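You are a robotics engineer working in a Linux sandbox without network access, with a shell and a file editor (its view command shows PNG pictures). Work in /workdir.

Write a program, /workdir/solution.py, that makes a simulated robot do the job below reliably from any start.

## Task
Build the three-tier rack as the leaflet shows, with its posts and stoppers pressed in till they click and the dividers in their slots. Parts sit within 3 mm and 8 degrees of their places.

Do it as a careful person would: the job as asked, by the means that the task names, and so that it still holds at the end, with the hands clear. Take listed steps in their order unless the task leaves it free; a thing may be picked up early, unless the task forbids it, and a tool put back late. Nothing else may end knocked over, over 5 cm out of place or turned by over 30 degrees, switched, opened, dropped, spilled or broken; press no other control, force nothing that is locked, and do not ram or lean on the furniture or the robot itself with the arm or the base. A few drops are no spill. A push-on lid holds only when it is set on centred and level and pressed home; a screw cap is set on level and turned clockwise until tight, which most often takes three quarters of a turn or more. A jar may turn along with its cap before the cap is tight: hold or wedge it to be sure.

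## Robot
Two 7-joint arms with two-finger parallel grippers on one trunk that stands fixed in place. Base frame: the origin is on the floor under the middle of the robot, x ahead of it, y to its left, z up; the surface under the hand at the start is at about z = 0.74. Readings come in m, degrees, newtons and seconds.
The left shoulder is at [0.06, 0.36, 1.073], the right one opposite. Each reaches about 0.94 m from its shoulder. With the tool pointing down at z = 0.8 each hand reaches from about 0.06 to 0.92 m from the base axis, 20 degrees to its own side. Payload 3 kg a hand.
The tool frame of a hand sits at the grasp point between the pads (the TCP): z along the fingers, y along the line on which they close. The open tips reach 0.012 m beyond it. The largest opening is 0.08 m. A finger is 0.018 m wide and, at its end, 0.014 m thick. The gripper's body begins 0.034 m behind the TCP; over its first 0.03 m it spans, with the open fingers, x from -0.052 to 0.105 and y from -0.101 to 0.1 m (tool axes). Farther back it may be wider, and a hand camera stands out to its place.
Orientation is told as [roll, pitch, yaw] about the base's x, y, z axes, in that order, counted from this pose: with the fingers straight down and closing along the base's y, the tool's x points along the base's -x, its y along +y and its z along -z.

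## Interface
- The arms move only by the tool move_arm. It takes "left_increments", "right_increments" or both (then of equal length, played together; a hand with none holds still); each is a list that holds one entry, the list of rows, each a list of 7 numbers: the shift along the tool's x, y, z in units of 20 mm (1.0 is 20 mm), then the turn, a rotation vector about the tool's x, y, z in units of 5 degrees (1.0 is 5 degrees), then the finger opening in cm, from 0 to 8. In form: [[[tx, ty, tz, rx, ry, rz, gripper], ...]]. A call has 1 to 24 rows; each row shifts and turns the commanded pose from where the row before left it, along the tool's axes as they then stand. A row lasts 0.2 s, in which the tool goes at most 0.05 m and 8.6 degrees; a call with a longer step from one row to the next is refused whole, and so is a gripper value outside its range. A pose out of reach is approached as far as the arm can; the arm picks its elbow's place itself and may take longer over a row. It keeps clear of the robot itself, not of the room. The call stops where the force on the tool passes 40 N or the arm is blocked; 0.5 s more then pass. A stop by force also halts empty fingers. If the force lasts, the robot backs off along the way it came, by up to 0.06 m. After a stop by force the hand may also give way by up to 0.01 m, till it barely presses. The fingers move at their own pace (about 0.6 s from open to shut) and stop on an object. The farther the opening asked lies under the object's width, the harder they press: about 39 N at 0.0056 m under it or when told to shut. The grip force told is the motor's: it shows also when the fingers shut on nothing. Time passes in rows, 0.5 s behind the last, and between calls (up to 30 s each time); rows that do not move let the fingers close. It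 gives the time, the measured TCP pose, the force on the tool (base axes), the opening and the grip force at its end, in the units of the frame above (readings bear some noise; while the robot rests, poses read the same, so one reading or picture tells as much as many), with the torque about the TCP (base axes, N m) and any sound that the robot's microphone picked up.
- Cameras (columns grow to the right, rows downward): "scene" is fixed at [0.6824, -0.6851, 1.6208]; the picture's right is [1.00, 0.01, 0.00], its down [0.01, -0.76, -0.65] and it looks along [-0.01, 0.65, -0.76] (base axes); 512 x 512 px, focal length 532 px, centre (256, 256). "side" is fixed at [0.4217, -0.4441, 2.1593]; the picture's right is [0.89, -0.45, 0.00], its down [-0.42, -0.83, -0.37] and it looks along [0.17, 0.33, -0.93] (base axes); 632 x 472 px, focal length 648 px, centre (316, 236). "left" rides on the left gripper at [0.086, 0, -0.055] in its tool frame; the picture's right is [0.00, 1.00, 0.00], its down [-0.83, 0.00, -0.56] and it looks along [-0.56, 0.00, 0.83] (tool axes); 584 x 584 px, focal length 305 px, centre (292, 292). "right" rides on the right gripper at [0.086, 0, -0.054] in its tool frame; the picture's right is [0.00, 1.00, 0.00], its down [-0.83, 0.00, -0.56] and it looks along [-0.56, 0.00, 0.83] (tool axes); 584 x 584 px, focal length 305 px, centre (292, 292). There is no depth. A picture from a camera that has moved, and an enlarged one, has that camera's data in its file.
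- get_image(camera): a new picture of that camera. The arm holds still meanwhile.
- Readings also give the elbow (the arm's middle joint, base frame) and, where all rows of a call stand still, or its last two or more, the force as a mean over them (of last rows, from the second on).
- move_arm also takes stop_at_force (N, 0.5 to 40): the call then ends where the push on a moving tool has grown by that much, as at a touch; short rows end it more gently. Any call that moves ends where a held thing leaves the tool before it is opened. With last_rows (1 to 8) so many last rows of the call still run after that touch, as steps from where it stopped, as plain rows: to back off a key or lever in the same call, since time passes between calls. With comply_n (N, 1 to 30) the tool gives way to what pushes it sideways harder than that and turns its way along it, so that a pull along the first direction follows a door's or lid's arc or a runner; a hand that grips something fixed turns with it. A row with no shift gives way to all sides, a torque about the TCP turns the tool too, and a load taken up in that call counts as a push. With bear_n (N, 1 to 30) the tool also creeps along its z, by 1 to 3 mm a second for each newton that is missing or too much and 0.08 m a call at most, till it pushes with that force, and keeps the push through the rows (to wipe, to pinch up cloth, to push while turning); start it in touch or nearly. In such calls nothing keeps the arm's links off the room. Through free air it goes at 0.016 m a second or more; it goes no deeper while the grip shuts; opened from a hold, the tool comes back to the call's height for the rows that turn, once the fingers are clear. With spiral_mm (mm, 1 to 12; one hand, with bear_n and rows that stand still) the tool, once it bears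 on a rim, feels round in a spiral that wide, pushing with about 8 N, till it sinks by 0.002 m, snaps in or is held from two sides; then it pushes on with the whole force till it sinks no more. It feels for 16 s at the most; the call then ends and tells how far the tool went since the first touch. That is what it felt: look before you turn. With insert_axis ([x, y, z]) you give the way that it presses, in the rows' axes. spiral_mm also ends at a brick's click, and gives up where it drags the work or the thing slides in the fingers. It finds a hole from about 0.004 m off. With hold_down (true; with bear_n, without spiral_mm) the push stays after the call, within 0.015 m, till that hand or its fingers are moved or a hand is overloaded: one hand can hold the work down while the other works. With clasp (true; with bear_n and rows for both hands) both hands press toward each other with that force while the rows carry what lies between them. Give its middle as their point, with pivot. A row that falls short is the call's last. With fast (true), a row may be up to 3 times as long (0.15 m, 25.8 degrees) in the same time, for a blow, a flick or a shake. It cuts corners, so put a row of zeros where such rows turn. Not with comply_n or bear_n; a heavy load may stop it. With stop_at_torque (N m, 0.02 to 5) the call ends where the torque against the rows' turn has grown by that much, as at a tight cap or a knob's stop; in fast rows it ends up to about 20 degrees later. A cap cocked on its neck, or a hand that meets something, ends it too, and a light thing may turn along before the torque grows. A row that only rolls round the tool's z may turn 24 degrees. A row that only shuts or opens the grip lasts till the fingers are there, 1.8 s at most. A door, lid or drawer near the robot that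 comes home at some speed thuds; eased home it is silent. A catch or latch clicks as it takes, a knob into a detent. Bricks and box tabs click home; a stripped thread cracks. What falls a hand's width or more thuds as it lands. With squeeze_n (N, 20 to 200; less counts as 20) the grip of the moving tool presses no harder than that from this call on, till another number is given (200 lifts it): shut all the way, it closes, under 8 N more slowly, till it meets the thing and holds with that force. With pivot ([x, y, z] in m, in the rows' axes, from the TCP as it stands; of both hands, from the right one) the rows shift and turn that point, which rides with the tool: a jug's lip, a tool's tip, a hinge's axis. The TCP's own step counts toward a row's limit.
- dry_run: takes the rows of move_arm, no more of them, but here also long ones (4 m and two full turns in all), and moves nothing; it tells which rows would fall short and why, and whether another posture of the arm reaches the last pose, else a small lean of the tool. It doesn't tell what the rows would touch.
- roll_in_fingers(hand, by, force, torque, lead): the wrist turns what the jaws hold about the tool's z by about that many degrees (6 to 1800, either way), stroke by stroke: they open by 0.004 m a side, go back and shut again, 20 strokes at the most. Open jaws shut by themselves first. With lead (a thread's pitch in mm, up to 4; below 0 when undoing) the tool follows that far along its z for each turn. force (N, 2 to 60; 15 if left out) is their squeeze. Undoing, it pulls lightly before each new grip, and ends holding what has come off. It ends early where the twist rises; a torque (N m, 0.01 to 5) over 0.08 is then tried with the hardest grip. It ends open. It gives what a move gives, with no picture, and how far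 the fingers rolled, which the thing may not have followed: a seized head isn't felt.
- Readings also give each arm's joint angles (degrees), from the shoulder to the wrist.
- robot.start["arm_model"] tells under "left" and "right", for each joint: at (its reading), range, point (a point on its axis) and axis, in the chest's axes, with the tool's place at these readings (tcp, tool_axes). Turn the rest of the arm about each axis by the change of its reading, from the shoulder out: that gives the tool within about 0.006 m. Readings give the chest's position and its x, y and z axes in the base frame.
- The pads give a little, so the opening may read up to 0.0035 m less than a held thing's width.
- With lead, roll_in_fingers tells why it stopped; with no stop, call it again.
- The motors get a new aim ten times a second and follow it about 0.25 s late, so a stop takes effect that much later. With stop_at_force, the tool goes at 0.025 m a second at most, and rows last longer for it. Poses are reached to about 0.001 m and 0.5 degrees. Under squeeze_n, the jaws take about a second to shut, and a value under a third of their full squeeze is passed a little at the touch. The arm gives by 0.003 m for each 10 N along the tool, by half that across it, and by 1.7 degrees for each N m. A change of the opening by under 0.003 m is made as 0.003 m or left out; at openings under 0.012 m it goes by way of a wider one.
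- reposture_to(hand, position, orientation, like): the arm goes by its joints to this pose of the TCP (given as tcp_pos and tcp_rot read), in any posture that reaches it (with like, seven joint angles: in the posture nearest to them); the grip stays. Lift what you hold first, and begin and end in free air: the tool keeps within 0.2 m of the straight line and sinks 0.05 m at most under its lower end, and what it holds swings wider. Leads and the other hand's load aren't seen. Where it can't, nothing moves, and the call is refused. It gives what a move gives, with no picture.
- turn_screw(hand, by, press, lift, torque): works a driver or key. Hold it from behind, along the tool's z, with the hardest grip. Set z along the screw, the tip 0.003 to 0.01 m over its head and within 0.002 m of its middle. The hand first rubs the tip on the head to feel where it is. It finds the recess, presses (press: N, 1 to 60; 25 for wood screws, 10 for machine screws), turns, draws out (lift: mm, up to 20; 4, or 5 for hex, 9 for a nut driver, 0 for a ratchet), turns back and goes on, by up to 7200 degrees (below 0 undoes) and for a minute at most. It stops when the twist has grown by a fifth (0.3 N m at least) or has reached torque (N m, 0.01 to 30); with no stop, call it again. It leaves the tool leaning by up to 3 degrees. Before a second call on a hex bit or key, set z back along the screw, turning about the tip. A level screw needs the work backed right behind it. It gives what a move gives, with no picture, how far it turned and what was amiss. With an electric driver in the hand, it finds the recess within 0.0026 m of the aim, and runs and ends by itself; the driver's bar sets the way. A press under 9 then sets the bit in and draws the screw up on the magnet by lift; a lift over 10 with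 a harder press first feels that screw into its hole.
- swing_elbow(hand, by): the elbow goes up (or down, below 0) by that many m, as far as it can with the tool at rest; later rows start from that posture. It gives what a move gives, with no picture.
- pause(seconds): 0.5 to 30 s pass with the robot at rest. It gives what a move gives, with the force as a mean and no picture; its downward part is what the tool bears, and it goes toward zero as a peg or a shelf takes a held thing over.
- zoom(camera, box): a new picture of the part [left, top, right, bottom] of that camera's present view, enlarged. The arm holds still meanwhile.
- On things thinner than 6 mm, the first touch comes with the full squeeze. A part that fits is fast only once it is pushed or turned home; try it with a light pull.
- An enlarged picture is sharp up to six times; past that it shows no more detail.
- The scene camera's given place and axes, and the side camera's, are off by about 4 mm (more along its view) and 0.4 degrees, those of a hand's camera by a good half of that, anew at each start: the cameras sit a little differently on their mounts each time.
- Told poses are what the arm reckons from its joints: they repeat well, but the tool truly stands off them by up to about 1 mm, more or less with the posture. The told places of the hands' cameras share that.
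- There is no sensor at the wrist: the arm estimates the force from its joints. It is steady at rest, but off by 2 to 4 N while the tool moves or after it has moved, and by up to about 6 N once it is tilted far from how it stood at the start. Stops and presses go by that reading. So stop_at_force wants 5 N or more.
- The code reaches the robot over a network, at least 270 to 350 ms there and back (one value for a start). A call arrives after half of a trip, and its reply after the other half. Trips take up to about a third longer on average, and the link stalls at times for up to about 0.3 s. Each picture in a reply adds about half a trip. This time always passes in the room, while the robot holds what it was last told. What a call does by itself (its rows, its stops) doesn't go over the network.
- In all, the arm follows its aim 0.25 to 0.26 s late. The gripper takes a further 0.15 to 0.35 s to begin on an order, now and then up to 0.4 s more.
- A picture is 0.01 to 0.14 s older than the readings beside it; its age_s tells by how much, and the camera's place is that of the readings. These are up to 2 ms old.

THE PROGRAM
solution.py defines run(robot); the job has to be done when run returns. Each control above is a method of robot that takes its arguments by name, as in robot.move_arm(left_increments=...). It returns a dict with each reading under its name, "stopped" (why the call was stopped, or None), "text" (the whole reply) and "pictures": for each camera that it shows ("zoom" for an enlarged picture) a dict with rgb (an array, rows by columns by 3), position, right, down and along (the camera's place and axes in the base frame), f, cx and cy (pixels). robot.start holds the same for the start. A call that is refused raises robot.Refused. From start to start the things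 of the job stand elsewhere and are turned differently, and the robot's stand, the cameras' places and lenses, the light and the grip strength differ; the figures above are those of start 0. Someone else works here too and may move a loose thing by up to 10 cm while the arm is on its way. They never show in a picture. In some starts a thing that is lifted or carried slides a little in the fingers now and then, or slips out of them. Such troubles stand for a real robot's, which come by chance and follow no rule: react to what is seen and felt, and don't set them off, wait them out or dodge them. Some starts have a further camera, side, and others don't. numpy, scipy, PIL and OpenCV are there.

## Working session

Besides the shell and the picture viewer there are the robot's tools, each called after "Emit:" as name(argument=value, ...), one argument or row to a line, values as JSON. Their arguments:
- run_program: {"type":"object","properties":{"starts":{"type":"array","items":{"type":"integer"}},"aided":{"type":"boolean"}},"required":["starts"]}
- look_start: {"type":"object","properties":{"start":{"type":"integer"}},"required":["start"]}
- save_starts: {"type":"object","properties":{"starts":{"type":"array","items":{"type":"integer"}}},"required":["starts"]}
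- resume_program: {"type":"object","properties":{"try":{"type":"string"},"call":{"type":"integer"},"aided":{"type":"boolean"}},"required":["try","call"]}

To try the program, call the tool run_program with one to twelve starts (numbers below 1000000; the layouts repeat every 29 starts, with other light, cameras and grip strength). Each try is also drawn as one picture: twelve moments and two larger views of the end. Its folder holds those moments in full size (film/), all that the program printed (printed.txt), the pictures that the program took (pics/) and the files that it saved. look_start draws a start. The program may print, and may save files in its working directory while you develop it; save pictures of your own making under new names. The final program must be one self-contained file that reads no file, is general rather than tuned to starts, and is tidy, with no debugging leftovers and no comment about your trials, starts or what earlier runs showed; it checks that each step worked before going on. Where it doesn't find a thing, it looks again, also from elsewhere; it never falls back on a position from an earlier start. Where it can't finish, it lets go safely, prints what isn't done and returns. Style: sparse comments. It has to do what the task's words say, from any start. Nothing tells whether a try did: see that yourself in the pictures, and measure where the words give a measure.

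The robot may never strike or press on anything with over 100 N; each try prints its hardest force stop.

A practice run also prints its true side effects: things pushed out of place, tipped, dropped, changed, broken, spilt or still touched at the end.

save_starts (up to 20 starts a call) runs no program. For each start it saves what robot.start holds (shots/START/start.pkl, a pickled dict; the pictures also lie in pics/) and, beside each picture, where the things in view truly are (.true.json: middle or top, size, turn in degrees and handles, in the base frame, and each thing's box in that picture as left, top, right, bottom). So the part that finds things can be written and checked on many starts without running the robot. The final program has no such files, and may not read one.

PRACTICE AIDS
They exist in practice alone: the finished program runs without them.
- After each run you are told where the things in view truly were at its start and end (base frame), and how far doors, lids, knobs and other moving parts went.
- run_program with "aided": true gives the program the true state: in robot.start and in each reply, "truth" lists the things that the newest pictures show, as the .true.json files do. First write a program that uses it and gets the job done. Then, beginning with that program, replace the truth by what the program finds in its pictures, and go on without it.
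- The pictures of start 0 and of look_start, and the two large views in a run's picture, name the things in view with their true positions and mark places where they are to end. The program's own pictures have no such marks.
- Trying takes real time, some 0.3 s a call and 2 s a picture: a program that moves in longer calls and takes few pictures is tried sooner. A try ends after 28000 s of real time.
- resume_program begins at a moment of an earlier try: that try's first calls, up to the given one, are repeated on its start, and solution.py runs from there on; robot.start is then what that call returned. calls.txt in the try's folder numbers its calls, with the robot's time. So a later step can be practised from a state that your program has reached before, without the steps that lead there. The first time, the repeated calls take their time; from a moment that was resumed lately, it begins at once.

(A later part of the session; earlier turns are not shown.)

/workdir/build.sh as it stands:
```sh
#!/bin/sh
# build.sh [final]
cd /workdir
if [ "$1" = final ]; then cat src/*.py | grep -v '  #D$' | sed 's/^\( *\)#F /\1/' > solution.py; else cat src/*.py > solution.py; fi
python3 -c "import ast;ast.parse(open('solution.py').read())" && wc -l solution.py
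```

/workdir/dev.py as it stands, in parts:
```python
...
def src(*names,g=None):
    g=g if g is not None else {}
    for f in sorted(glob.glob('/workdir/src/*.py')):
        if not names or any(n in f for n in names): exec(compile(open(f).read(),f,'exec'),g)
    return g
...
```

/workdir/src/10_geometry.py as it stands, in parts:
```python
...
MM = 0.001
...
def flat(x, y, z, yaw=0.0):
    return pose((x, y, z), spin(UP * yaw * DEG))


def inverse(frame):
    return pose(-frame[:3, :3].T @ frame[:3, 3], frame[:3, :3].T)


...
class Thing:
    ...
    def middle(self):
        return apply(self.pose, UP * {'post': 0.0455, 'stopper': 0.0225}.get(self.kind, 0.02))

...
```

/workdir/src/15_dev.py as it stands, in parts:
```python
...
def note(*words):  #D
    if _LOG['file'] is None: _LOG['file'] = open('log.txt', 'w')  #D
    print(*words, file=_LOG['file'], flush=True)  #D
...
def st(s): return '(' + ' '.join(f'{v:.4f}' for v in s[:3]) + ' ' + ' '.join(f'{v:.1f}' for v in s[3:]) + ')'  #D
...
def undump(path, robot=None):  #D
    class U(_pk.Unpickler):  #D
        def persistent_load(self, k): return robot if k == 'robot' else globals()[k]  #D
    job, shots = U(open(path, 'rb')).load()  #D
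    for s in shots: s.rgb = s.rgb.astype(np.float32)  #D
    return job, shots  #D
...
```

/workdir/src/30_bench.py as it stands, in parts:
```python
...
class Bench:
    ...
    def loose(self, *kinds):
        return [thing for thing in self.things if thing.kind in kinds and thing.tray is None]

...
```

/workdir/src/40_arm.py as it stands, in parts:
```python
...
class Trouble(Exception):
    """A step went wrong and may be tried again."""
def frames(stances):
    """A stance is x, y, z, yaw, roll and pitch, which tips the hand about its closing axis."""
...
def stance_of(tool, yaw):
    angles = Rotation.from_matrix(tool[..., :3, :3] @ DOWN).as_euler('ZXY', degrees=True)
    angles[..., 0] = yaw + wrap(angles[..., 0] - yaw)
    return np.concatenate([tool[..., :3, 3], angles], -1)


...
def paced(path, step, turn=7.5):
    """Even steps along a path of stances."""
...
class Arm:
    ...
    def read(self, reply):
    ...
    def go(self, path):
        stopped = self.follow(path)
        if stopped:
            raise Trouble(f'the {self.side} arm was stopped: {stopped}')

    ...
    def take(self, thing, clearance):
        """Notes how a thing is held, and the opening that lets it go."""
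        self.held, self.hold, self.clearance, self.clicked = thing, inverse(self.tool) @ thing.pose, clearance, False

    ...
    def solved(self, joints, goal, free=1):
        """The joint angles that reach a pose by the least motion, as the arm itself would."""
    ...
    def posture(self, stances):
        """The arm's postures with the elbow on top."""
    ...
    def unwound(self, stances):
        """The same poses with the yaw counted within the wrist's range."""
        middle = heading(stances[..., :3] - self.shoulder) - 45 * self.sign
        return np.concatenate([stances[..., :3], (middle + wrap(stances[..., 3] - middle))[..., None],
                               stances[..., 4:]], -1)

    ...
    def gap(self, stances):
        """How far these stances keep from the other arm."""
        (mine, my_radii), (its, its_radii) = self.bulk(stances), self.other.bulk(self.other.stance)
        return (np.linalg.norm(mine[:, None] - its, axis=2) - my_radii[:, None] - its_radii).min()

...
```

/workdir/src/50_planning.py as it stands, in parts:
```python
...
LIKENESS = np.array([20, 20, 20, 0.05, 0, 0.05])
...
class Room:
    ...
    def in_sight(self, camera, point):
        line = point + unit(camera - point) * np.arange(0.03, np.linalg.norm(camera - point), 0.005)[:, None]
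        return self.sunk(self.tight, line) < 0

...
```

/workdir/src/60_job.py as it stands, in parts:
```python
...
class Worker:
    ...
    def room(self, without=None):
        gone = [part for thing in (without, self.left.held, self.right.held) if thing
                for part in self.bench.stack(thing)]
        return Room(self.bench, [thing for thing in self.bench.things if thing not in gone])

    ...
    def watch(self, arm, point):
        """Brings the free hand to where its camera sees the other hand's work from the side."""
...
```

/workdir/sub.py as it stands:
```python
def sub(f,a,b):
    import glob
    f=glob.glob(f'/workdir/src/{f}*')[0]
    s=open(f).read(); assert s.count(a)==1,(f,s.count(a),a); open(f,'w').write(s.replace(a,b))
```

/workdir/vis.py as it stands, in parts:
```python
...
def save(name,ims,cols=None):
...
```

```bash
cd /workdir && python3 -c "
from PIL import Image
a=Image.open('runs/049_start251/film/08_854s.png');b=Image.open('runs/049_start251/film/09_1001s.png')
c=Image.new('RGB',(a.width*2,a.height));c.paste(a,(0,0));c.paste(b,(a.width,0));c.save('/tmp/two.png');print(c.size)"; sed -n 404,442p runs/049_start251/calls.txt | tr '\n' ';'; echo; grep -n "STEP stopper" -A28 runs/051_start251/log.txt | head -64 | cut -c1-230; grep -v '^      t' runs/051_start254/log.txt | grep -n "drag\|work free\|pick white stopper" | cut -c1-200
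```

```text
(1280, 400)
404 834.5 s move_arm;405 836.0 s reposture_to;406 837.8 s move_arm;407 838.1 s get_image;408 840.2 s move_arm;409 841.5 s move_arm;410 842.8 s move_arm;411 845.0 s move_arm;412 846.4 s move_arm;413 848.0 s move_arm;414 854.0 s move_arm;415 855.6 s move_arm;416 857.2 s reposture_to;417 861.0 s move_arm;418 862.8 s move_arm;419 864.4 s move_arm;420 865.5 s move_arm;421 867.8 s move_arm;422 868.8 s move_arm;423 871.0 s reposture_to;424 872.4 s move_arm;425 876.4 s move_arm;426 878.6 s reposture_to;427 883.6 s move_arm;428 885.1 s reposture_to;429 887.1 s move_arm;430 888.1 s move_arm;431 890.9 s move_arm;432 892.3 s move_arm;433 893.9 s move_arm;434 895.2 s move_arm;435 896.9 s move_arm;436 897.3 s get_image;437 901.9 s move_arm;438 902.3 s get_image;439 906.6 s move_arm;440 906.9 s get_image;441 910.1 s move_arm;442 910.4 s get_image;
498:STEP stopper teal [0.8494 0.091  0.9853]
499-pick white stopper at [0.5819 0.0481 0.7763] right cost 1.68 (0.5809 0.0493 0.7818 129.8 0.0 45.0)
500-      t737 r (0.5812 0.0496 0.9587 129.5 -0.2 45.1) err [0.3, 0.3, -1.3] [-0.3, -0.2, 0.1] F [-0.8, 2.5, 1.0] w 0.0796 q [45, 32, 5, 94, -50, 72, -56]   
501-      t739 r (0.5814 0.0497 0.8258 129.6 -0.0 45.3) err [0.5, 0.4, -1.0] [-0.2, -0.0, 0.3] F [-0.5, 2.2, -0.2] w 0.0796 q [46, 45, 3, 92, -54, 65, -48]   
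502-   confirm white stopper 0.89 moved [0.3, -0.1, 0.2] lean 88 turn -0.2
503-   picture v041_at_stopper
504-   grip (0.5812 0.0492 0.7820 129.6 0.0 45.0) 0.036 cost 1.71
505-      t741 r (0.5816 0.0495 0.8233 129.6 0.0 45.2) err [0.5, 0.1, -0.1] [-0.1, 0.0, 0.1] F [0.3, 2.2, 0.7] w 0.0355 q [46, 45, 3, 92, -54, 65, -48]   
506-      t742 r (0.5815 0.0498 0.8243 129.6 0.0 45.2) err [0.3, 0.6, 0.3] [-0.0, 0.0, 0.2] F [0.3, 1.8, 0.3] w 0.0355 q [46, 45, 3, 92, -54, 65, -48]   
507-      t743 r (0.5817 0.0485 0.8152 129.5 0.0 45.3) err [0.5, -0.7, 0.2] [-0.1, 0.0, 0.3] F [-0.5, 2.7, 0.8] w 0.0355 q [46, 46, 3, 92, -54, 64, -47]   
508-      t746 r (0.5808 0.0495 0.7809 129.6 -0.0 45.3) err [-0.4, 0.3, -1.1] [-0.0, -0.0, 0.3] F [0.1, 2.7, 0.5] w 0.0355 q [46, 50, 3, 90, -55, 63, -46] {'stop_at_force': 10}  
509-      t747 r (0.5809 0.0496 0.7813 129.6 0.3 44.9) err [-0.2, 0.3, -0.3] [0.0, 0.3, -0.2] F [-0.1, 2.8, 0.5] w 0.0207 q [46, 50, 3, 90, -54, 63, -46]   
510-      t749 r (0.5810 0.0493 0.8110 129.7 0.2 44.8) err [-0.0, -0.1, -0.5] [0.1, 0.1, -0.2] F [-0.4, 3.0, -0.2] w 0.0207 q [45, 47, 3, 92, -54, 64, -47]   
511-   draw in inf False
512-   aim (0.7504 -0.0852 1.0100 90.0 -0.0 -43.4) 0.7
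513-      t755 r (0.7500 -0.0862 1.0450 90.0 -0.3 -43.7) err [-0.4, -1.0, 0.5] [0.0, -0.3, -0.3] F [-0.1, 1.4, 0.4] w 0.0207 q [-3, 34, 22, 85, 37, 57, -95]   
514-      t756 r (0.7503 -0.0861 1.0438 90.0 -0.3 -43.6) err [-0.1, -0.9, -0.2] [0.0, -0.3, -0.2] F [-0.7, 1.4, 0.5] w 0.0207 q [-3, 34, 22, 85, 37, 57, -95]   
515-      t758 r (0.7507 -0.0853 1.0438 90.1 -0.1 -43.2) err [0.3, 0.2, -0.1] [0.1, -0.0, 0.3] F [-0.8, 0.8, -0.4] w 0.0207 q [13, 32, 0, 83, 48, 63, -100] elbow  
516-   watch 331 cost 2.52 (0.6276 -0.0111 1.1136 -30.0 0.0 -36.0)
517-      t761 l (0.6287 -0.0111 1.1142 -29.7 0.2 -36.1) err [1.1, 0.0, 0.6] [0.3, 0.2, -0.1] F [-1.5, 1.6, -0.5] w 0.0797 q [32, 7, 1, 117, -6, 20, 9]   
518-   inspect [('white stopper', 74, 0.89), ('teal tray', 427, 0.7)] held [-1.0, 0.2, 0.8, -0.2, 3.3, -0.7] tier [-0.3, 0.7, -0.0, 0.0, -0.0, -0.0] drift [-0.2, 0.7, 0.3, 0.2, -0.0, -0.1] [-0.0, 0.1, 1.3, 0.1, -0.0, -0.0]
519-   picture v042_insp_stopper
520-      t764 r (0.7501 -0.0866 1.0288 89.3 0.3 -46.4) err [0.3, -0.2, 0.1] [-0.1, -0.1, 0.3] F [-0.6, 1.3, 0.6] w 0.0207 q [12, 33, 2, 85, 52, 61, -102]   
521-      t766 r (0.7502 -0.0864 1.0111 89.3 0.2 -46.9) err [0.4, -0.0, 6.4] [-0.0, -0.1, -0.2] F [-0.9, 1.2, 1.5] w 0.0207 q [11, 34, 2, 86, 53, 60, -104] {'stop_at_force': 7} stopped in row 10 (right hand): the force on the tool
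522-   down to 1.4 mm, aside [0.5, 0.0]
523-      t769 r (0.7503 -0.0867 1.0111 89.2 -0.3 -47.2) err [0.1, -0.3, 13.6] [-0.1, -0.5, -0.3] F [-0.6, 0.8, 1.3] w 0.0207 q [11, 34, 2, 86, 54, 60, -105] {'stop_at_force': 16} stopped in row 10 (right hand): the force on the t
524-      t773 r (0.7500 -0.0870 1.0097 89.3 -0.1 -47.2) err [-0.3, -0.3, 17.0] [0.1, 0.3, 0.0] F [-0.9, 0.5, 3.8] w 0.0207 q [11, 34, 3, 86, 53, 60, -105] {'stop_at_force': 24} stopped in row 15 (right hand): the force on the too
525-   pressed to 0.0 mm, clicked True
526-      t775 r (0.7492 -0.0852 1.0092 89.3 0.4 -46.8) err [-0.8, 1.8, -0.5] [0.0, 0.5, 0.4] F [-1.1, 1.3, 1.0] w 0.0357 q [11, 34, 3, 86, 53, 60, -104]   
--
528:STEP stopper teal [0.8488 0.0911 0.9853]
529-pick white stopper at [ 0.5226 -0.1028  0.7515] left cost 3.27 (0.5226 -0.1043 0.7615 -91.3 0.0 22.0)
530-      t782 r (0.6004 -0.5708 1.1098 0.0 0.2 -0.1) err [0.4, -0.8, -0.2] [0.0, 0.2, -0.1] F [0.5, 0.9, -0.3] w 0.0357 q [7, 5, -29, 108, 3, 68, -23]   
531-      t784 r (0.5999 -0.5705 1.1097 0.1 0.1 -0.1) err [-0.2, -0.2, -0.2] [0.1, 0.0, -0.1] F [0.6, 1.8, 0.8] w 0.0357 q [-20, 4, -1, 108, 0, 68, -22] elbow  
532-      t788 l (0.5242 -0.1039 0.8727 -91.2 0.4 22.1) err [1.6, 0.4, -0.1] [0.1, 0.4, 0.1] F [0.6, 1.9, -0.5] w 0.0797 q [42, 42, 8, 85, -22, 72, -31]   
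533-      t789 l (0.5238 -0.1040 0.8065 -91.1 -0.1 22.2) err [1.2, 0.3, -0.0] [0.2, -0.1, 0.2] F [-0.9, 1.9, 0.5] w 0.0797 q [42, 48, 8, 84, -22, 67, -30]   
534-   confirm white stopper 0.88 moved [0.5, 0.0, -0.0] lean 90 turn -0.3
535-   picture v043_at_stopper
536-   grip (0.5231 -0.1043 0.7615 -91.6 0.0 22.0) 0.036 cost 3.50
537-      t792 l (0.5238 -0.1040 0.8039 -91.0 -0.2 22.2) err [0.8, 0.2, 0.4] [0.2, -0.2, 0.1] F [-0.6, 1.0, -1.6] w 0.036 q [42, 49, 8, 84, -22, 67, -30]   
538-      t793 l (0.5238 -0.1040 0.8040 -91.5 -0.2 22.2) err [0.7, 0.3, 0.5] [0.1, -0.2, 0.2] F [1.4, 1.2, 0.4] w 0.036 q [42, 49, 8, 84, -23, 66, -30]   
539-      t794 l (0.5228 -0.1048 0.7946 -91.6 0.2 21.7) err [-0.3, -0.5, 0.1] [0.0, 0.2, -0.3] F [1.7, 2.5, 0.1] w 0.036 q [43, 49, 8, 84, -23, 65, -30]   
540-      t796 l (0.5232 -0.1042 0.7633 -91.4 0.3 21.8) err [0.1, 0.1, 1.8] [0.2, 0.3, -0.2] F [-2.7, 4.4, 5.4] w 0.0357 q [43, 53, 7, 83, -24, 63, -29] {'stop_at_force': 10}  
541-      t798 l (0.5235 -0.1045 0.7623 -91.5 -0.1 21.9) err [0.4, -0.3, 0.2] [0.1, -0.2, -0.0] F [-0.3, 1.9, 1.6] w 0.0206 q [43, 53, 8, 82, -23, 63, -29]   
542-      t799 l (0.5230 -0.1039 0.7912 -91.3 -0.2 22.0) err [-0.2, 0.4, -1.0] [0.2, -0.2, 0.1] F [0.5, 2.7, -1.5] w 0.0206 q [42, 50, 8, 84, -23, 65, -30]   
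543-   draw in inf False
544-   aim (0.7293 0.1710 1.0095 -90.0 0.0 -68.1) 1.3
545-      t805 l (0.7300 0.1706 1.0436 -90.3 0.1 -68.3) err [0.7, -0.4, 0.1] [-0.3, 0.1, -0.2] F [-0.4, 3.1, -0.6] w 0.0206 q [-13, 31, 18, 94, 65, 72, -119]   
546-      t806 l (0.7296 0.1712 1.0440 -90.1 0.1 -68.3) err [0.1, 0.3, 0.5] [0.0, 0.1, -0.1] F [-0.7, 2.6, 0.4] w 0.0206 q [1, 30, 1, 94, 72, 77, -121] elbow  
547-   watch 31 cost 2.48 (0.6058 0.0889 1.1136 30.0 0.0 -36.0)
548-      t810 r (0.6056 0.0892 1.1131 29.9 0.0 -35.9) err [-0.2, 0.3, -0.5] [-0.1, 0.0, 0.1] F [-0.4, 0.8, 1.1] w 0.0797 q [14, 14, 26, 109, -26, 25, 29]   
549-      t812 r (0.6062 0.0892 1.1140 30.2 0.2 -35.9) err [0.5, 0.2, 0.6] [0.2, 0.2, 0.1] F [0.4, 1.6, -0.4] w 0.0797 q [38, 12, 1, 110, -14, 23, 20] elbow  
550-   inspect [('white stopper', 81, 0.96), ('teal tray', 561, 0.78)] held [-1.2, 0.0, 0.5, 0.0, 0.9, -0.2] tier [0.5, -0.9, 0.0, 0.0, 0.0, 0.1] drift [0.2, 0.4, -0.5, -0.3, -0.1, 0.2] [-0.1, -0.6, -0.5, -0.3, 0.0, 0.0]
551-   picture v044_insp_stopper
552-      t815 l (0.7306 0.1718 1.0275 -90.1 0.1 -68.8) err [0.5, -0.1, -0.1] [-0.1, -0.1, 0.2] F [0.2, 2.8, -1.3] w 0.0206 q [0, 32, 1, 94, 72, 77, -123]   
553-      t818 l (0.7305 0.1714 1.0104 -90.1 0.3 -68.9) err [0.4, -0.5, 6.8] [-0.1, 0.1, 0.1] F [-0.4, 3.3, -0.3] w 0.0206 q [0, 33, 2, 94, 73, 76, -124] {'stop_at_force': 7} stopped in row 10 (left hand): the force on the tool ch
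554-   down to 1.8 mm, aside [0.4, -0.4]
555-      t820 l (0.7304 0.1716 1.0092 -90.4 0.3 -69.2) err [-0.1, 0.2, 12.4] [-0.2, 0.1, -0.3] F [0.1, 3.9, -1.4] w 0.0206 q [0, 33, 2, 94, 73, 76, -125] {'stop_at_force': 16} stopped in row 10 (left hand): the force on the tool 
556-   pressed to 0.7 mm, clicked True
--
559:STEP stopper teal [0.8497 0.0912 0.9853]
560-pick white stopper at [ 0.6215 -0.1323  0.7604] left cost 3.29 (0.6194 -0.1284 0.7630 -61.7 0.0 0.0)
561-      t828 r (0.6021 -0.5701 1.1085 0.3 0.2 0.1) err [2.1, -0.1, -1.5] [0.3, 0.2, 0.1] F [-0.9, 1.3, -0.2] w 0.0797 q [4, 5, -26, 107, 2, 68, -23]   
562-      t830 r (0.6022 -0.5697 1.1084 0.4 0.2 0.1) err [0.1, 0.4, -0.1] [0.1, 0.0, 0.0] F [-0.4, 1.5, 0.1] w 0.0797 q [-17, 4, -4, 107, 0, 68, -22] elbow  
25:pick white stopper at [ 0.8885 -0.1415  0.7513] right cost 11.75 (0.8885 -0.1415 0.7564 183.5 0.0 22.0)
33:work free white stopper 12 [(3.0, [-28.5, -106.3]), (4.2, [-26.0, -15.0]), (5.0, [-29.0, -7.8]), (8.4, [-26.0, 15.0]), (8.5, [-29.0, 7.8]), (8.5, [-30.0, 0.0]), (8.5, [-31.8, 31.8]), (8.6, [-31.8, 
34:   drag right (0.9208 -0.2043 0.7800 165.0 0.0 38.0) [-15.3, -57.2, 0.0]
44:pick white stopper at [ 0.9178 -0.21    0.7518] right cost 19.22 (0.9140 -0.2147 0.7581 196.5 0.0 30.0)
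283:pick white stopper at [ 0.5903 -0.1208  0.7737] right cost 0.42 (0.5903 -0.1208 0.7792 30.0 0.0 0.0)
295:pick white stopper at [ 0.5855 -0.2092  0.7757] right cost 2.23 (0.5813 -0.2042 0.7812 129.9 0.0 30.0)
309:pick white stopper at [ 0.5434 -0.1116  0.7522] left cost 3.58 (0.5357 -0.1142 0.7574 -160.8 0.0 45.0)
329:pick white stopper at [ 0.7656 -0.3307  0.7599] right cost 7.50 (0.7656 -0.3307 0.7654 -60.9 0.0 30.0)
336:pick white stopper at [ 0.7397 -0.4383  0.7605] right cost 2.81 (0.7425 -0.4442 0.7660 -65.0 0.0 30.0)
```

View /tmp/two.png

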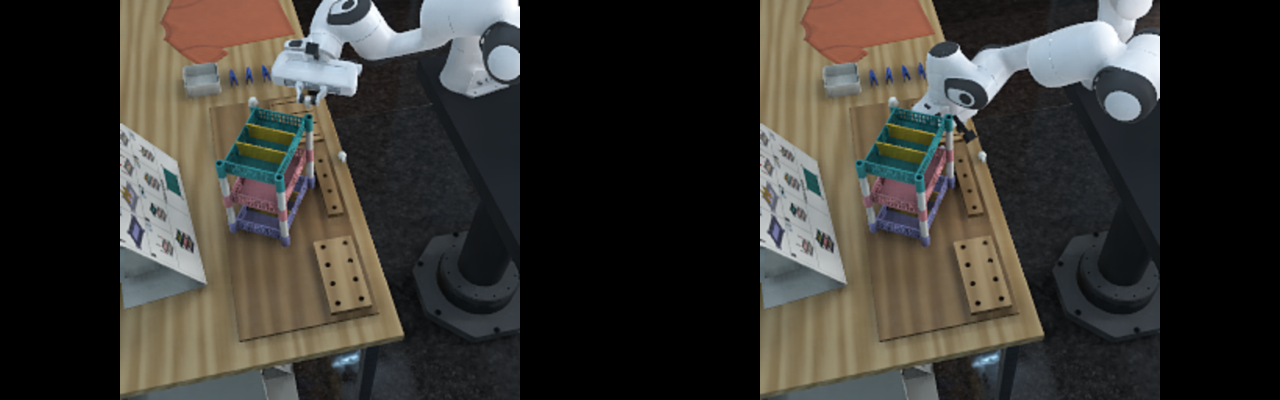

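```bash
cd /workdir && cat > solution.py <<'EOF'
def run(robot):
    print(robot.start['text'][:1200])
EOF
```

```text
(no output)
```

Emit:
resume_program(
  try="runs/049_start251",
  call=415,
)

```text
start 251: the program ran to its end; ended at 856 s after 0 calls; force stops 0; side effects: rack stopper3 is still touched; picture: runs/052_start251/film.png
truly, at the start (base frame, m): lavender rack tray middle [0.74, 0.04, 0.769], turned -120.0 degrees; pink rack tray middle [0.785, 0.326, 0.769], turned 80.0 degrees; teal rack tray middle [0.79, -0.265, 0.769], turned -90.0 degrees; yellow divider middle [0.627, -0.19, 0.769], turned -90.0 degrees; yellow divider middle [0.627, -0.242, 0.769], turned -90.0 degrees; yellow divider middle [0.627, -0.294, 0.769], turned -90.0 degrees; yellow divider middle [0.627, -0.346, 0.769], turned -90.0 degrees; white rack post middle [0.59, 0.355, 0.796], turned 180.0 degrees; white rack post middle [0.59, 0.303, 0.796], turned 180.0 degrees; white rack post middle [0.59, 0.251, 0.796], turned 180.0 degrees; white rack post middle [0.59, 0.199, 0.796], turned 180.0 degrees; white rack post middle [0.645, 0.355, 0.796], turned 180.0 degrees; white rack post middle [0.645, 0.303, 0.796], turned 180.0 degrees; white rack post middle [0.645, 0.251, 0.796], turned 180.0 degrees; white rack post middle [0.645, 0.199, 0.796], turned 180.0 degrees; white corner stopper middle [0.523, -0.097, 0.751], turned 178.0 degrees
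truly, at the end (base frame, m): lavender rack tray middle [0.742, 0.038, 0.769], turned -120.0 degrees; pink rack tray middle [0.743, 0.038, 0.874], turned 60.0 degrees; teal rack tray middle [0.743, 0.038, 0.979], turned -120.0 degrees; yellow divider middle [0.758, 0.064, 0.773], turned -120.0 degrees; yellow divider middle [0.727, 0.011, 0.773], turned -120.0 degrees; yellow divider middle [0.758, 0.065, 0.983], turned 60.0 degrees; yellow divider middle [0.727, 0.012, 0.983], turned 60.0 degrees; white rack post middle [0.732, 0.158, 0.821], turned -179.0 degrees; white rack post middle [0.633, -0.013, 0.821], turned 176.0 degrees; white rack post middle [0.732, 0.158, 0.926], turned 176.0 degrees; white rack post middle [0.752, -0.083, 0.821], turned 179.0 degrees; white rack post middle [0.851, 0.089, 0.821], turned 105.0 degrees; white rack post middle [0.852, 0.089, 0.926], turned -75.0 degrees; white rack post middle [0.753, -0.082, 0.926], turned -149.0 degrees; white rack post middle [0.633, -0.014, 0.926], turned -178.0 degrees; white corner stopper middle [0.523, -0.097, 0.751], turned 178.0 degrees
t: 855.6
left_tcp_pos: [0.6319, -0.0138, 1.0456]
left_tcp_rot: [-0.9, 87.1, -120.8]
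left_force: [-0.8, 0.8, -2.7]
left_wrist_torque: [0.06, -0.02, -0.1]
left_grip_width: 0.0206
left_grasp_force: 27.7
left_joint angles: [63.3, 47.2, -17.6, 75.7, -65.5, 100.1, -58.2]
left_elbow: [0.21, 0.1159, 1.23]
right_tcp_pos: [0.5996, -0.5694, 1.1103]
right_tcp_rot: [0.0, 0.3, -0.1]
right_force: [-0.2, 1.3, 0.2]
right_wrist_torque: [-0.06, 0.04, 0.01]
right_grip_width: 0.0359
right_grasp_force: 0.1
right_joint angles: [-14.0, 4.0, -7.4, 107.6, 0.4, 68.6, -21.5]
right_elbow: [0.1579, -0.3951, 1.3819]
left joints allow a turn about the tool's z of: [150.0, -180.0]
chest position: [-0.0, -0.0, 1.0728]
chest axes: [[1.0, 0.0, 0.0], [0.0, 1.0, 0.0], [0.0, 0.0, 1.0]]
```

```bash
cd /workdir && ./build.sh && ls runs/051_start251/job*.pkl | tail -4 && cat > t_251.py <<'EOF'
from dev import *
import os
G=src(); globals().update(G)
f=sorted(glob.glob('/workdir/runs/051_start251/job*.pkl'))[-3]
job,_=undump(f); bench=job.bench
os.chdir('/tmp'); open('log.txt','w')
L,R=job.arms
rep={'left_tcp_pos':[0.6319,-0.0138,1.0456],'left_tcp_rot':[-0.9,87.1,-120.8],'left_force':[0,0,0],'left_grip_width':.0206,'left_joint angles':[63.3,47.2,-17.6,75.7,-65.5,100.1,-58.2],
'right_tcp_pos':[0.5996,-0.5694,1.1103],'right_tcp_rot':[0,.3,-.1],'right_force':[0,0,0],'right_grip_width':.036,'right_joint angles':[-14,4,-7.4,107.6,.4,68.6,-21.5]}
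for a in job.arms: a.read(rep); a.stance=a.unwound(stance_of(a.tool,0.)); print(st(a.stance))
g=min(bench.loose('stopper'),key=lambda s:s.middle[1]); g.pose=flat(0.633,-0.014,1.02); L.take(g,.036); L.opening=0
def fly(arm,way):
    j=arm.joints
    for p in way:
        print('part')
        for s,tool in zip(p,inverse(arm.chest)@frames(p)):
            j=arm.solved(j,tool); print(st(s),j.round(),[np.round(v[0],2) for v in arm.posture(s)[:4]])
job.fly=fly
print(job.watch(L,np.array([0.633,-0.014,1.02])), R.model['range'].T)
print(open('log.txt').read())
EOF
python3 t_251.py | sed 's/np.float64//g'
```

```text
2508 solution.py
runs/051_start251/job0733.pkl
runs/051_start251/job0776.pkl
runs/051_start251/job0824.pkl
runs/051_start251/job0881.pklTraceback (most recent call last):
  File "/workdir/t_251.py", line 10, in <module>
    for a in job.arms: a.read(rep); a.stance=a.unwound(stance_of(a.tool,0.)); print(st(a.stance))
                       ~~~~~~^^^^^
  File "/workdir/src/40_arm.py", line 72, in read
    self.time = reply['t']  #D
                ~~~~~^^^^^
KeyError: 't'
```

```bash
cd /workdir && sed -i "s/rep={'left/rep={'t':0,'left/" t_251.py && python3 t_251.py | sed 's/np.float64//g' | tr -s ' '
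```

```text
(0.6319 -0.0138 1.0456 -119.9 -0.0 87.1)
(0.5996 -0.5694 1.1103 -0.1 0.0 0.3)
part
(0.5996 -0.5694 1.1103 -0.1 0.0 0.3) [-14. 4. -7. 108. 0. 69. -21.] [(0.55), (0.12), (68.7), (-21.03)]
(0.5870 -0.5283 1.1221 -1.9 0.0 -0.7) [-12. -1. -6. 113. 0. 68. -16.] [(0.53), (0.19), (68.09), (-15.98)]
(0.5744 -0.4873 1.1340 -3.6 0.0 -1.6) [-10. -6. -4. 117. -0. 68. -10.] [(0.51), (0.32), (67.88), (-10.48)]
(0.5619 -0.4462 1.1458 -5.4 0.0 -2.6) [ -8. -11. -1. 120. -0. 68. -4.] [(0.5), (0.22), (68.0), (-4.51)]
(0.5493 -0.4051 1.1577 -7.1 0.0 -3.5) [ -7. -15. 1. 123. 0. 68. 2.] [(0.48), (0.13), (68.42), (1.95)]
(0.5367 -0.3641 1.1695 -8.9 0.0 -4.5) [ -5. -18. 4. 124. 1. 69. 8.] [(0.48), (0.73), (69.08), (8.89)]
(0.5241 -0.3230 1.1814 -10.7 0.0 -5.5) [ -3. -21. 7. 125. 1. 70. 14.] [(0.47), (1.61), (69.96), (16.24)]
(0.5115 -0.2819 1.1932 -12.4 0.0 -6.4) [ -2. -23. 11. 125. 2. 71. 20.] [(0.47), (2.73), (71.04), (23.93)]
(0.4989 -0.2408 1.2051 -14.2 0.0 -7.4) [ -1. -24. 14. 125. 3. 72. 26.] [(0.48), (4.06), (72.3), (31.84)]
(0.4864 -0.1998 1.2169 -15.9 0.0 -8.3) [ 1. -25. 18. 123. 3. 74. 33.] [(0.48), (5.53), (73.76), (39.81)]
(0.4738 -0.1587 1.2288 -17.7 0.0 -9.3) [ 1. -24. 22. 120. 3. 75. 39.] [(0.49), (7.09), (75.45), (47.68)]
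(0.4612 -0.1176 1.2406 -19.4 0.0 -10.2) [ 2. -23. 26. 117. 3. 77. 46.] [(0.51), (8.64), (77.41), (55.29)]
(0.4486 -0.0766 1.2525 -21.2 0.0 -11.2) [ 3. -21. 31. 113. 2. 79. 53.] [(0.53), (10.14), (79.69), (62.52)]
(0.4360 -0.0355 1.2643 -23.0 0.0 -12.2) [ 3. -18. 35. 108. -0. 81. 60.] [(0.55), (11.54), (82.34), (69.25)]
(0.4234 0.0056 1.2762 -24.7 0.0 -13.1) [ 3. -14. 41. 101. -3. 84. 68.] [(0.57), (12.81), (85.41), (75.4)]
(0.4109 0.0466 1.2880 -26.5 0.0 -14.1) [ 3. -7. 47. 94. -8. 88. 77.] [(0.6), (13.97), (89.01), (80.92)]
(0.3983 0.0877 1.2999 -28.2 0.0 -15.0) [ 6. 3. 54. 84. -17. 94. 87.] [(0.63), (15.06), (93.33), (85.76)]
(0.3857 0.1288 1.3117 -30.0 0.0 -16.0) [ 15. 15. 59. 71. -29. 103. 97.] [(0.66), (16.19), (98.72), (89.79)]
(0.3857 0.1288 1.3117 -30.0 0.0 -16.0) [ 15. 15. 59. 71. -29. 103. 97.] [(0.66), (16.19), (98.72), (89.79)]
True [[-164. -99. -164. 6. -164. -33. -209.]
 [ 164. 99. 164. 174. 164. 179. 119.]]
 watch 344 cost 3.68 (0.3857 0.1288 1.3117 -30.0 0.0 -16.0)
```

```bash
cd /workdir && grep -n "def watch" -A34 src/60_job.py | tail -17; grep -n "falls short" src/*.py; grep -n "vstack(\[self.stance\|vstack(\[arm.stance" src/*.py
```

```text
273-        for k in np.argsort(costs)[:np.isfinite(costs).sum()]:
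274-            if (helper.gap(stances[k]) > 0.03 and room.in_sight(cameras[k, :3, 3], point)
275-                    and room.sunk(room.wide, apply(frames(stances[k])[0], hand_cloud(0.08))) < -LIFT
276-                    and room.sunk(room.broad, helper.forearm(stances[k])[0]) < -0.08):
277-                way = self.way(helper, stances[k], room)
278-                if helper.gap(np.vstack(way)) > 0.01:
279-                    note(f'   watch {k} cost {costs[k]:.2f}', st(stances[k]))  #D
280-                    if k:
281-                        self.fly(helper, way)
282-                    return True
283-        note('   no watch')  #D
284-        return False
285-
286-    def inspect(self, arm, tier, point, watched):
287-        """Measures how the held part lies in the fingers, and where the tier stands."""
288-        thing, bench = arm.held, self.bench
289-        shots = [arm.shot()]
src/40_arm.py:128:            raise Trouble(f'the {self.side} arm falls short')
src/60_job.py:61:            raise Trouble(f'the {arm.side} arm falls short')
src/40_arm.py:229:                self.go(np.vstack([self.stance, path[first + 1:k + 1]]))
src/40_arm.py:232:        self.go(np.vstack([self.stance, path[first + 1:]]))
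src/60_job.py:47:            arm.go(np.vstack([arm.stance, path[1:]]))
src/60_job.py:362:        arm.follow(np.vstack([arm.stance, paced([start, start + np.pad(shift, (0, 3))], 0.005)]), stop_at_force=20)
```

```bash
cd /workdir && cat > e_251.py <<'EOF'
from sub import sub
sub('40', '''def frames(stances):''', '''class Shortfall(Trouble):
    def __init__(self, arm):
        super().__init__(f'the {arm.side} arm falls short')


def frames(stances):''')
sub('40', '''            raise Trouble(f'the {self.side} arm falls short')''', '''            raise Shortfall(self)''')
sub('60', '''            raise Trouble(f'the {arm.side} arm falls short')''', '''            raise Shortfall(arm)''')
sub('40', '''    def miss(self, goal):''', '''    def go_on(self, path):
        """Joins a path whose beginning the hand should have reached."""
        if self.miss(path[0]) > 0.02:
            raise Shortfall(self)
        self.go(np.vstack([paced([self.stance, path[1]], 0.048, 8), path[2:]]))

    def miss(self, goal):''')
sub('40', '''self.go(np.vstack([self.stance, path[first + 1:k + 1]]))''', '''self.go_on(path[first:k + 1])''')
sub('40', '''self.go(np.vstack([self.stance, path[first + 1:]]))''', '''self.go_on(path[first:])''')
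sub('60', '''arm.go(np.vstack([arm.stance, path[1:]]))''', '''arm.go_on(path)''')
sub('60', '''            if (helper.gap(stances[k]) > 0.03 and room.in_sight(cameras[k, :3, 3], point)
''', '''            if (np.isfinite(costs[k]) and helper.gap(stances[k]) > 0.03 and room.in_sight(cameras[k, :3, 3], point)
''')
sub('60', '''                if helper.gap(np.vstack(way)) > 0.01:
                    note(f'   watch {k} cost {costs[k]:.2f}', st(stances[k]))  #D
                    if k:
                        self.fly(helper, way)
                    return True
''', '''                if helper.gap(np.vstack(way)) < 0.01:
                    continue
                note(f'   watch {k} cost {costs[k]:.2f}', st(stances[k]))  #D
                try:
                    if helper.miss(stances[k]) > 5 * MM:
                        self.fly(helper, way)
                    return True
                except Shortfall:
                    note('   SHORTFALL')  #D
                    costs[np.abs(stances - stances[k]) @ LIKENESS < 5] = np.inf
''')
EOF
python3 e_251.py && ./build.sh && python3 t_251.py | tail -3; cat src/15_dev.py | cut -c1-220; sed -n 1,60p src/30_bench.py; sed -n 120,163p src/10_geometry.py
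```

```text
2524 solution.py
 [ 164.   99.  164.  174.  164.  179.  119.]]
   watch 344 cost 3.68 (0.3857 0.1288 1.3117 -30.0 0.0 -16.0)

import time as _time  #D
_LOG = {'file': None, 'pic': 0}  #D
np.set_printoptions(precision=4, suppress=True, linewidth=200)  #D
def note(*words):  #D
    if _LOG['file'] is None: _LOG['file'] = open('log.txt', 'w')  #D
    print(*words, file=_LOG['file'], flush=True)  #D
def mm(v): return np.round(np.asarray(v) * 1000, 1).tolist()  #D
def st(s): return '(' + ' '.join(f'{v:.4f}' for v in s[:3]) + ' ' + ' '.join(f'{v:.1f}' for v in s[3:]) + ')'  #D
def note_reply(arm, reply, target, options):  #D
    heard = [l for l in reply['text'].split('\n') if not l.startswith(('left', 'right', 't:', 'chest', 'stopped'))]  #D
    m = stance_of(arm.tool, target[3])  #D
    note(f"      t{reply['t']:.0f} {arm.side[0]}", st(m), 'err', mm(m[:3] - target[:3]), np.round(m[3:] - target[3:], 1).tolist(), 'F', arm.force.tolist(), 'w', arm.width, 'q', np.rint(arm.joints).astype(int).tolist(), o
def note_picture(name, shots, things, scene, faint=False):  #D
    from PIL import Image  #D
    ims = []  #D
    for sh in shots:  #D
        im = np.clip(sh.rgb, 0, 255).astype(np.uint8).copy()  #D
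        for t in things:  #D
            px = sh.outline(t, scene, faint and t.colour == 'white')[1]; off = sh.edges(t, scene, 2 * MM, faint)[2]  #D
            for q, o in zip(px, off): cv2.circle(im, tuple(int(round((v - .5) * 8)) for v in q), 7, (0, 255, 0) if np.isfinite(o) else (255, 0, 0), -1, cv2.LINE_AA, 3)  #D
        ims.append(cv2.resize(im, (584, 584)))  #D
    _LOG['pic'] += 1  #D
    Image.fromarray(np.hstack(ims)).save(f"v{_LOG['pic']:03d}_{name}.jpg", quality=88)  #D
    note(f"   picture v{_LOG['pic']:03d}_{name}")  #D
def twist(T): return mm(T[:3, 3]) + np.round(Rotation.from_matrix(T[:3, :3]).as_rotvec(degrees=True), 1).tolist()  #D
def note_bench(b):  #D
    note('bench', {k: len(b.loose(k)) for k in ('tray', 'post', 'divider', 'stopper')}, 'kit', b.kit.pose[:2, 3], 'leaflet', b.leaflet and b.leaflet.pose[:2, 3], 'doubts', len(b.doubts))  #D
    for t in b.loose('tray') + b.loose('stopper'): note('   ', t, t.middle, 'lean', round(lean(t.pose)), 'head', round(heading(t.pose[:3, 0] if t.kind == 'tray' else -t.pose[:3, 2]), 1))  #D
import pickle as _pk, os as _os, glob as _glob  #D
def dump(name, job, shots=()):  #D
    class P(_pk.Pickler):  #D
        def persistent_id(self, o):  #D
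            if o is job.left.robot: return 'robot'  #D
            if isinstance(o, type) or callable(o) and hasattr(o, '__code__'):  #D
                if getattr(o, '__module__', 0) == dump.__module__ and globals().get(o.__name__) is o: return o.__name__  #D
    slim = []  #D
    for s in shots:  #D
        c = Shot.__new__(Shot); c.__dict__.update(s.__dict__); c.maps = {}; c.rgb = np.clip(s.rgb + .5, 0, 255).astype(np.uint8); slim.append(c)  #D
    with open(name + '.pkl', 'wb') as f: P(f).dump((job, slim))  #D
def undump(path, robot=None):  #D
    class U(_pk.Unpickler):  #D
        def persistent_load(self, k): return robot if k == 'robot' else globals()[k]  #D
    job, shots = U(open(path, 'rb')).load()  #D
    for s in shots: s.rgb = s.rgb.astype(np.float32)  #D
    return job, shots  #D
def resumed(robot):  #D
    if robot.start['t'] < 1: return None  #D
    path = min(_glob.glob(RESUME + '/job*.pkl') + _glob.glob(RESUME + '/trouble*.pkl'), key=lambda p: abs(int(p[-8:-4]) - robot.start['t']))  #D
    note('resumed', path, robot.start['t'])  #D
    job = undump(path, robot)[0]  #D
    for arm in job.arms: arm.read(robot.start)  #D
    if 'trouble' in path: job.recover(False)  #D
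    return job  #D
_SP = {'rng': None, 'hold': None, 'left': None, 'count': 0}  #D
def spoil(arm, rows, options):  #D
    if not DROPS or not arm.held or options or arm.other.opening == 0: return  #D
    if _SP['rng'] is None: _SP['rng'] = np.random.default_rng(int(abs(arm.robot.start['right_tcp_pos'][0]) * 1e4) + SEED)  #D
    if _SP['hold'] is not arm.origin:  #D
        _SP['hold'] = arm.origin; r = _SP['rng']  #D
        _SP['left'] = int(r.integers(4, 24)) if r.random() < DROPS.get(arm.held.kind, 0) and _SP['count'] < DROPS['most'] else None  #D
    if _SP['left'] is not None:  #D
        k = _SP['left']; _SP['left'] -= len(rows)  #D
        if k < len(rows):  #D
            _SP['left'] = None; _SP['count'] += 1; note('SPOIL', arm.held); tail = len(rows) - k  #D
            rows[k + 1:] = [r for r in rows[k + 1:k + 4]] + [[0.0] * 7 for _ in range(4)]  #D
            for r in rows[k:k + 4]: r[6] = min(arm.width * 100 + 1.2, 8)  #D
            del rows[24 * (k // 24 + 1):]  #D
DROPS, SEED, RESUME = {}, 0, ''  #D


CELL = 0.002
CORNER = np.array([0.34, -0.76])
CELLS = (400, 740)
FLOOR = CORNER + CELL * np.moveaxis(np.indices(CELLS), 0, -1)
FIXTURES = [block((-34, 285), (-390, 390), (-9, 0)), block((-21, 21), (-105, 105), (0, 15.5)),
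            block((-21, 76), (178, 375), (0, 15.5)), block((-32, 106), (-366, -170), (0, 12.5))]
POST_HOLES = [(x, y) for x in (0.0, 0.055) for y in (0.199, 0.251, 0.303, 0.355)]
DIVIDER_HOLES = [(0.037, y) for y in (-0.190, -0.242, -0.294, -0.346)]
STOPPER_HOLES = [(0.0, y) for y in (-0.084, -0.028, 0.028, 0.084)]
COUNTS = {'tray': 3, 'post': 8, 'divider': 4, 'stopper': 4}
RADIUS = {'post': 0.009, 'stopper': 0.011}
SKINS = {kind: np.vstack([solid.cloud(0.0013) for solid in solids]) for kind, solids in SHAPES.items()}
LEAFLET = Solid([(up * 0.5 + back, across, up * 0.866) for up in (0, 0.297) for across in (-0.21, 0.21)
                 for back in (0, 0.004)])


def cell_of(points):
    index = np.rint((points[..., :2] - CORNER) / CELL).astype(int)
    return np.clip(index[..., 0], 0, CELLS[0] - 1), np.clip(index[..., 1], 0, CELLS[1] - 1)


def disc(radius):
    size = 2 * int(round(radius / CELL)) + 1
    return cv2.getStructuringElement(cv2.MORPH_ELLIPSE, (size, size))


def chart(shots, colour, heights, hidden=()):
    """A map from above of where the colour shows at all of these heights."""
    total, count = np.zeros(CELLS), np.full(CELLS, 1e-3)
    for shot in shots:
        blind = shot.cover(shot.hands + [(thing.pose, thing.solids) for thing in hidden], 3)
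        value, weight = 1.0, 1.0
        for height in heights:
            pixels, depth = shot.project(np.dstack([FLOOR, np.full(CELLS, height)]))
            pixels = np.clip(pixels, -10, 3000)
            value = np.minimum(value, sample(shot.likeness(colour), pixels))
            weight = weight * (shot.within(pixels) & (depth > 0.04) & (sample(blind, pixels) == 0))
        above = max(shot.pose[2, 3] - heights[0], 0.01)
        weight = weight * above / (above ** 2 + ((FLOOR - shot.pose[:2, 3]) ** 2).sum(-1))
        total += weight * value
        count += weight
    return (total / count).astype(np.float32)


def peaks(image, length, width, margin, turns, count, least):
    """The places (x, y, yaw) where a rectangle of this size stands out on a chart."""
    reach = int((np.hypot(length, width) / 2 + 2 * margin) / CELL) + 1
    x, y = (np.indices((2 * reach + 1,) * 2) - reach) * CELL
    best, angle, shapes = np.full(CELLS, -1.0), np.zeros(CELLS, int), []
    for k in range(turns):
        cos, sin = np.cos(np.pi * k / turns), np.sin(np.pi * k / turns)
        gap = np.maximum(np.abs(x * cos + y * sin) - length / 2, np.abs(y * cos - x * sin) - width / 2)
        inside, ring = gap <= 1e-6, (gap > 0.4 * margin) & (gap <= 1.4 * margin)
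        score = cv2.filter2D(image, -1, (inside / inside.sum() - ring / ring.sum()).astype(np.float32))
        angle[score > best], best = k, np.maximum(best, score)
        shapes.append(gap <= min(width / 2 + 0.006, 0.012) + 0.004)
    best = np.pad(best, reach, constant_values=-1)
    found = []
    return Solid(np.array(corners)[:, [0, 1, 2] if along > across else [1, 0, 2]] * MM)


SHAPES = {
    'tray': [block((-89, 89), (-59, 59), (1, 4))]
            + [wall(*size, side) for size in ((93, 63), (63, 93)) for side in (-1, 1)]
            + [turned([(0, 10.5), (40, 10.5)], x, y) for x, y in SOCKETS],
    'divider': [Solid([np.array([a * (59.5 - cut), b * (1.9 - cut), 20 + c * (19 + cut)]) * MM
                       for a, b, c in itertools.product((-1, 1), repeat=3) for cut in (0, 1)])],
    'post': [turned([(0, 5), (1.5, 6), (14, 6)]), turned([(14, 9), (79, 9)]), turned([(79, 5), (88, 5), (91, 3)])],
    'stopper': [turned([(0, 5), (1.5, 6), (14, 6)]), turned([(14, 9), (17, 11), (28, 11), (33, 7)])],
}


class Thing:
    """A part of the kit. Its frame lies at its underside, or at the tip of its lower peg."""

    def __init__(self, kind, colour, frame):
        self.kind, self.colour, self.pose = kind, colour, frame
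        self.solids = SHAPES[kind]
        self.tray = None
        self.failed, self.laid = [], []

    @property
    def middle(self):
        return apply(self.pose, UP * {'post': 0.0455, 'stopper': 0.0225}.get(self.kind, 0.02))

    @property
    def upright(self):
        return lean(self.pose) < 40

    def __str__(self):
        return f'{self.colour} {self.kind}'


PALM = [block((-20, 20), (-101, 101), (-110, -34)), block((-52, -20), (-17, 17), (-85, -46))]
WRIST = [block((75, 110), (-13, 13), (-84, -50)), block((20, 100), (-13, 13), (-105, -70)),
         turned([(-270, 48), (-110, 48)]), turned([(-160, 30), (-116, 30)], -0.043, 0.043)]


def fingers(opening):
    return [Solid([(x * MM, side * (opening / 2 + y * MM), z * MM) for x in (-9, 9)
                   for y, z in ((0, 12), (12, 12), (14.5, 9), (14.5, -7), (26, -22), (26, -34), (0, -34))])
            for side in (-1, 1)]
```

```bash
cd /workdir && for d in runs/0[2345]*_start*; do if grep -q "not finished" $d/printed.txt 2>/dev/null; then echo "$d | $(grep -c SPOIL $d/log.txt 2>/dev/null) | $(grep 'not finished' $d/printed.txt | cut -c29-75) | $(grep '   found' $d/log.txt 2>/dev/null| tail -1 | cut -c9-80)"; fi; done; echo; grep -h "   found" runs/0[2345]*/log.txt | tr -d '[]' | awk '$4>0.9' | sort | uniq | awk '{print $3,$4,$5,$6}' | column -c 200
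```

```text
runs/021_start95 | 0 |  the teal tray is not where it was. Still missi |  white stopper [ 0.6577 -0.148   1.0082] lean 1
runs/024_start101 | 3 |  no stopper can be brought to its place. Still  |  white stopper [0.9662 0.2145 0.7441] lean 78
runs/024_start102 | 3 |  a stopper is not to be found. Still missing: a |  white stopper [ 0.6027 -0.0775  0.7768] lean 90
runs/024_start103 | 3 |  no stopper can be brought to its place. Still  |  white stopper [ 0.6124 -0.2071  0.7597] lean 89
runs/024_start104 | 2 |  no stopper can be brought to its place. Still  |  white stopper [0.7271 0.1152 0.7586] lean 2
runs/024_start105 | 2 |  a stopper is not to be found. Still missing: a |  white stopper [ 1.0163 -0.1982  0.7499] lean 79
runs/024_start106 | 3 |  the pink tray is not where it was. Still missi |  white post [0.6725 0.2268 0.8363] lean 5
runs/026_start106 | 0 |  a stopper is not to be found. Still missing: a |  white post [ 0.6328 -0.0093  0.9253] lean 1
runs/028_start132 | 0 |  no stopper can be brought to its place. Still  |  white stopper [ 0.9281 -0.1334  0.7501] lean 92
runs/028_start134 | 0 |  a stopper is not to be found. Still missing: a | 
runs/028_start135 | 0 |  a stopper is not to be found. Still missing: a | 
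runs/028_start140 | 0 |  no stopper can be brought to its place. Still  |  white stopper [0.9943 0.0874 0.7473] lean 97
runs/031_start168 | 0 |  no stopper can be brought to its place. Still  |  white stopper [0.6563 0.0347 0.7596] lean 90
runs/032_start156 | 2 |  no stopper can be brought to its place. Still  |  white stopper [ 0.7018 -0.1847  0.7637] lean 85
runs/033_start177 |  |  no stopper can be brought to its place. Still  | 
runs/037_start177 | 0 |  a tray has gone out of sight. Still missing: a |  white stopper [ 0.6257 -0.2851  0.7603] lean 86
runs/037_start178 | 0 |  no post can be brought to its place. Still mis |  white post [ 0.7569 -0.0634  0.7618] lean 90
runs/040_start193 | 0 |  a stopper is not to be found. Still missing: a |  white stopper [ 0.7718 -0.3021  0.7609] lean 71
runs/041_start223 | 0 |  no stopper can be brought to its place. Still  |  white stopper [0.7959 0.0169 0.7555] lean 179
runs/042_start223 | 0 |  no stopper can be brought to its place. Still  |  white stopper [0.8494 0.1396 0.7601] lean 179
runs/043_start223 | 0 |  the teal tray is not where it was. Still missi |  white stopper [0.8375 0.1763 0.7603] lean 89
runs/045_start224 | 0 |  no stopper can be brought to its place. Still  |  white stopper [ 0.8104 -0.1908  0.7594] lean 90
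runs/046_start230 |  |  the yellow divider is not where it was. Still  | 
runs/048_start238 | 2 |  no divider can be brought to its place. Still  |  yellow divider [ 0.692  -0.1651  0.7509] lean 90
runs/048_start241 | 0 |  the posts and dividers are not to be seen. Sti | 
runs/049_start253 |  |  no post can be brought to its place. Still mis | 
runs/049_start254 |  |  the white stopper does not lie as it seemed. S | 
runs/050_start254 | 0 |  the white stopper does not lie as it seemed. S | 
bash: column: command not found
```

```bash
cd /workdir && grep "   found" runs/0[2345]*/log.txt | tr -d '[]' | awk '$5>0.9 {print $1,$4,$5,$6,$7,$9}' | sed 's#runs/##; s#/log.txt:##' | awk '!s[$1 substr($3,1,4)]++'; ls runs/045_start224/trouble*.pkl runs/028_start140/trouble*.pkl runs/024_start101/trouble*.pkl | tr '\n' ' '; grep -v '^      t' runs/045_start224/log.txt | grep "STEP\|TROUBLE\|found" | cut -c1-100 | uniq | tail -32 | head -22
```

```text
024_start101 stopper 0.9662 0.2145 0.7441 78
024_start103 stopper 0.9288 -0.1346 0.7504 93
024_start105 stopper 1.0163 -0.1982 0.7499 79
028_start132 stopper 0.9281 -0.1334 0.7501 92
028_start140 stopper 0.9943 0.0874 0.7473 97
045_start224 stopper 1.0106 0.0695 0.7512 89
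051_start254 stopper 0.9237 -0.1994 0.7528 70
051_start254 stopper 0.9178 -0.21 0.7518 74
runs/024_start101/trouble0128.pkl runs/024_start101/trouble0693.pkl runs/024_start101/trouble0940.pkl runs/024_start101/trouble0968.pkl runs/024_start101/trouble1393.pkl runs/024_start101/trouble1435.pkl runs/024_start101/trouble1477.pkl runs/028_start140/trouble0899.pkl runs/028_start140/trouble1187.pkl runs/028_start140/trouble1238.pkl runs/028_start140/trouble1277.pkl runs/045_start224/trouble0161.pkl runs/045_start224/trouble0947.pkl runs/045_start224/trouble1301.pkl runs/045_start224/trouble1338.pkl runs/045_start224/trouble1380.pkl STEP post pink [ 0.8725 -0.1511  0.8798]
STEP post pink [0.8736 0.0478 0.8797]
STEP post pink [ 0.7353 -0.1498  0.8798]
STEP post pink [0.7364 0.0479 0.8798]
STEP tray pink [ 0.8052 -0.0522  0.9588]
STEP divider teal [ 0.8052 -0.082   0.9628]
STEP divider teal [ 0.8056 -0.02    0.9627]
STEP stopper teal [ 0.8747 -0.1503  0.9848]
TROUBLE the white stopper slipped out 
   found white stopper [1.0106 0.0695 0.7512] lean 89
STEP stopper teal [ 0.8747 -0.1503  0.9848]
STEP stopper teal [ 0.8742 -0.1502  0.9848]
   found white stopper [ 0.8104 -0.1908  0.7594] lean 90
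STEP stopper teal [ 0.863  -0.1145  0.9848]
STEP stopper teal [0.866  0.0821 0.9848]
TROUBLE no stopper can be brought to its place 
STEP stopper teal [0.866  0.0821 0.9848]
TROUBLE no stopper can be brought to its place 
STEP stopper teal [0.866  0.0821 0.9848]
TROUBLE no stopper can be brought to its place 
STEP stopper teal [0.8665 0.0838 0.985 ]
TROUBLE no stopper can be brought to its place 
```

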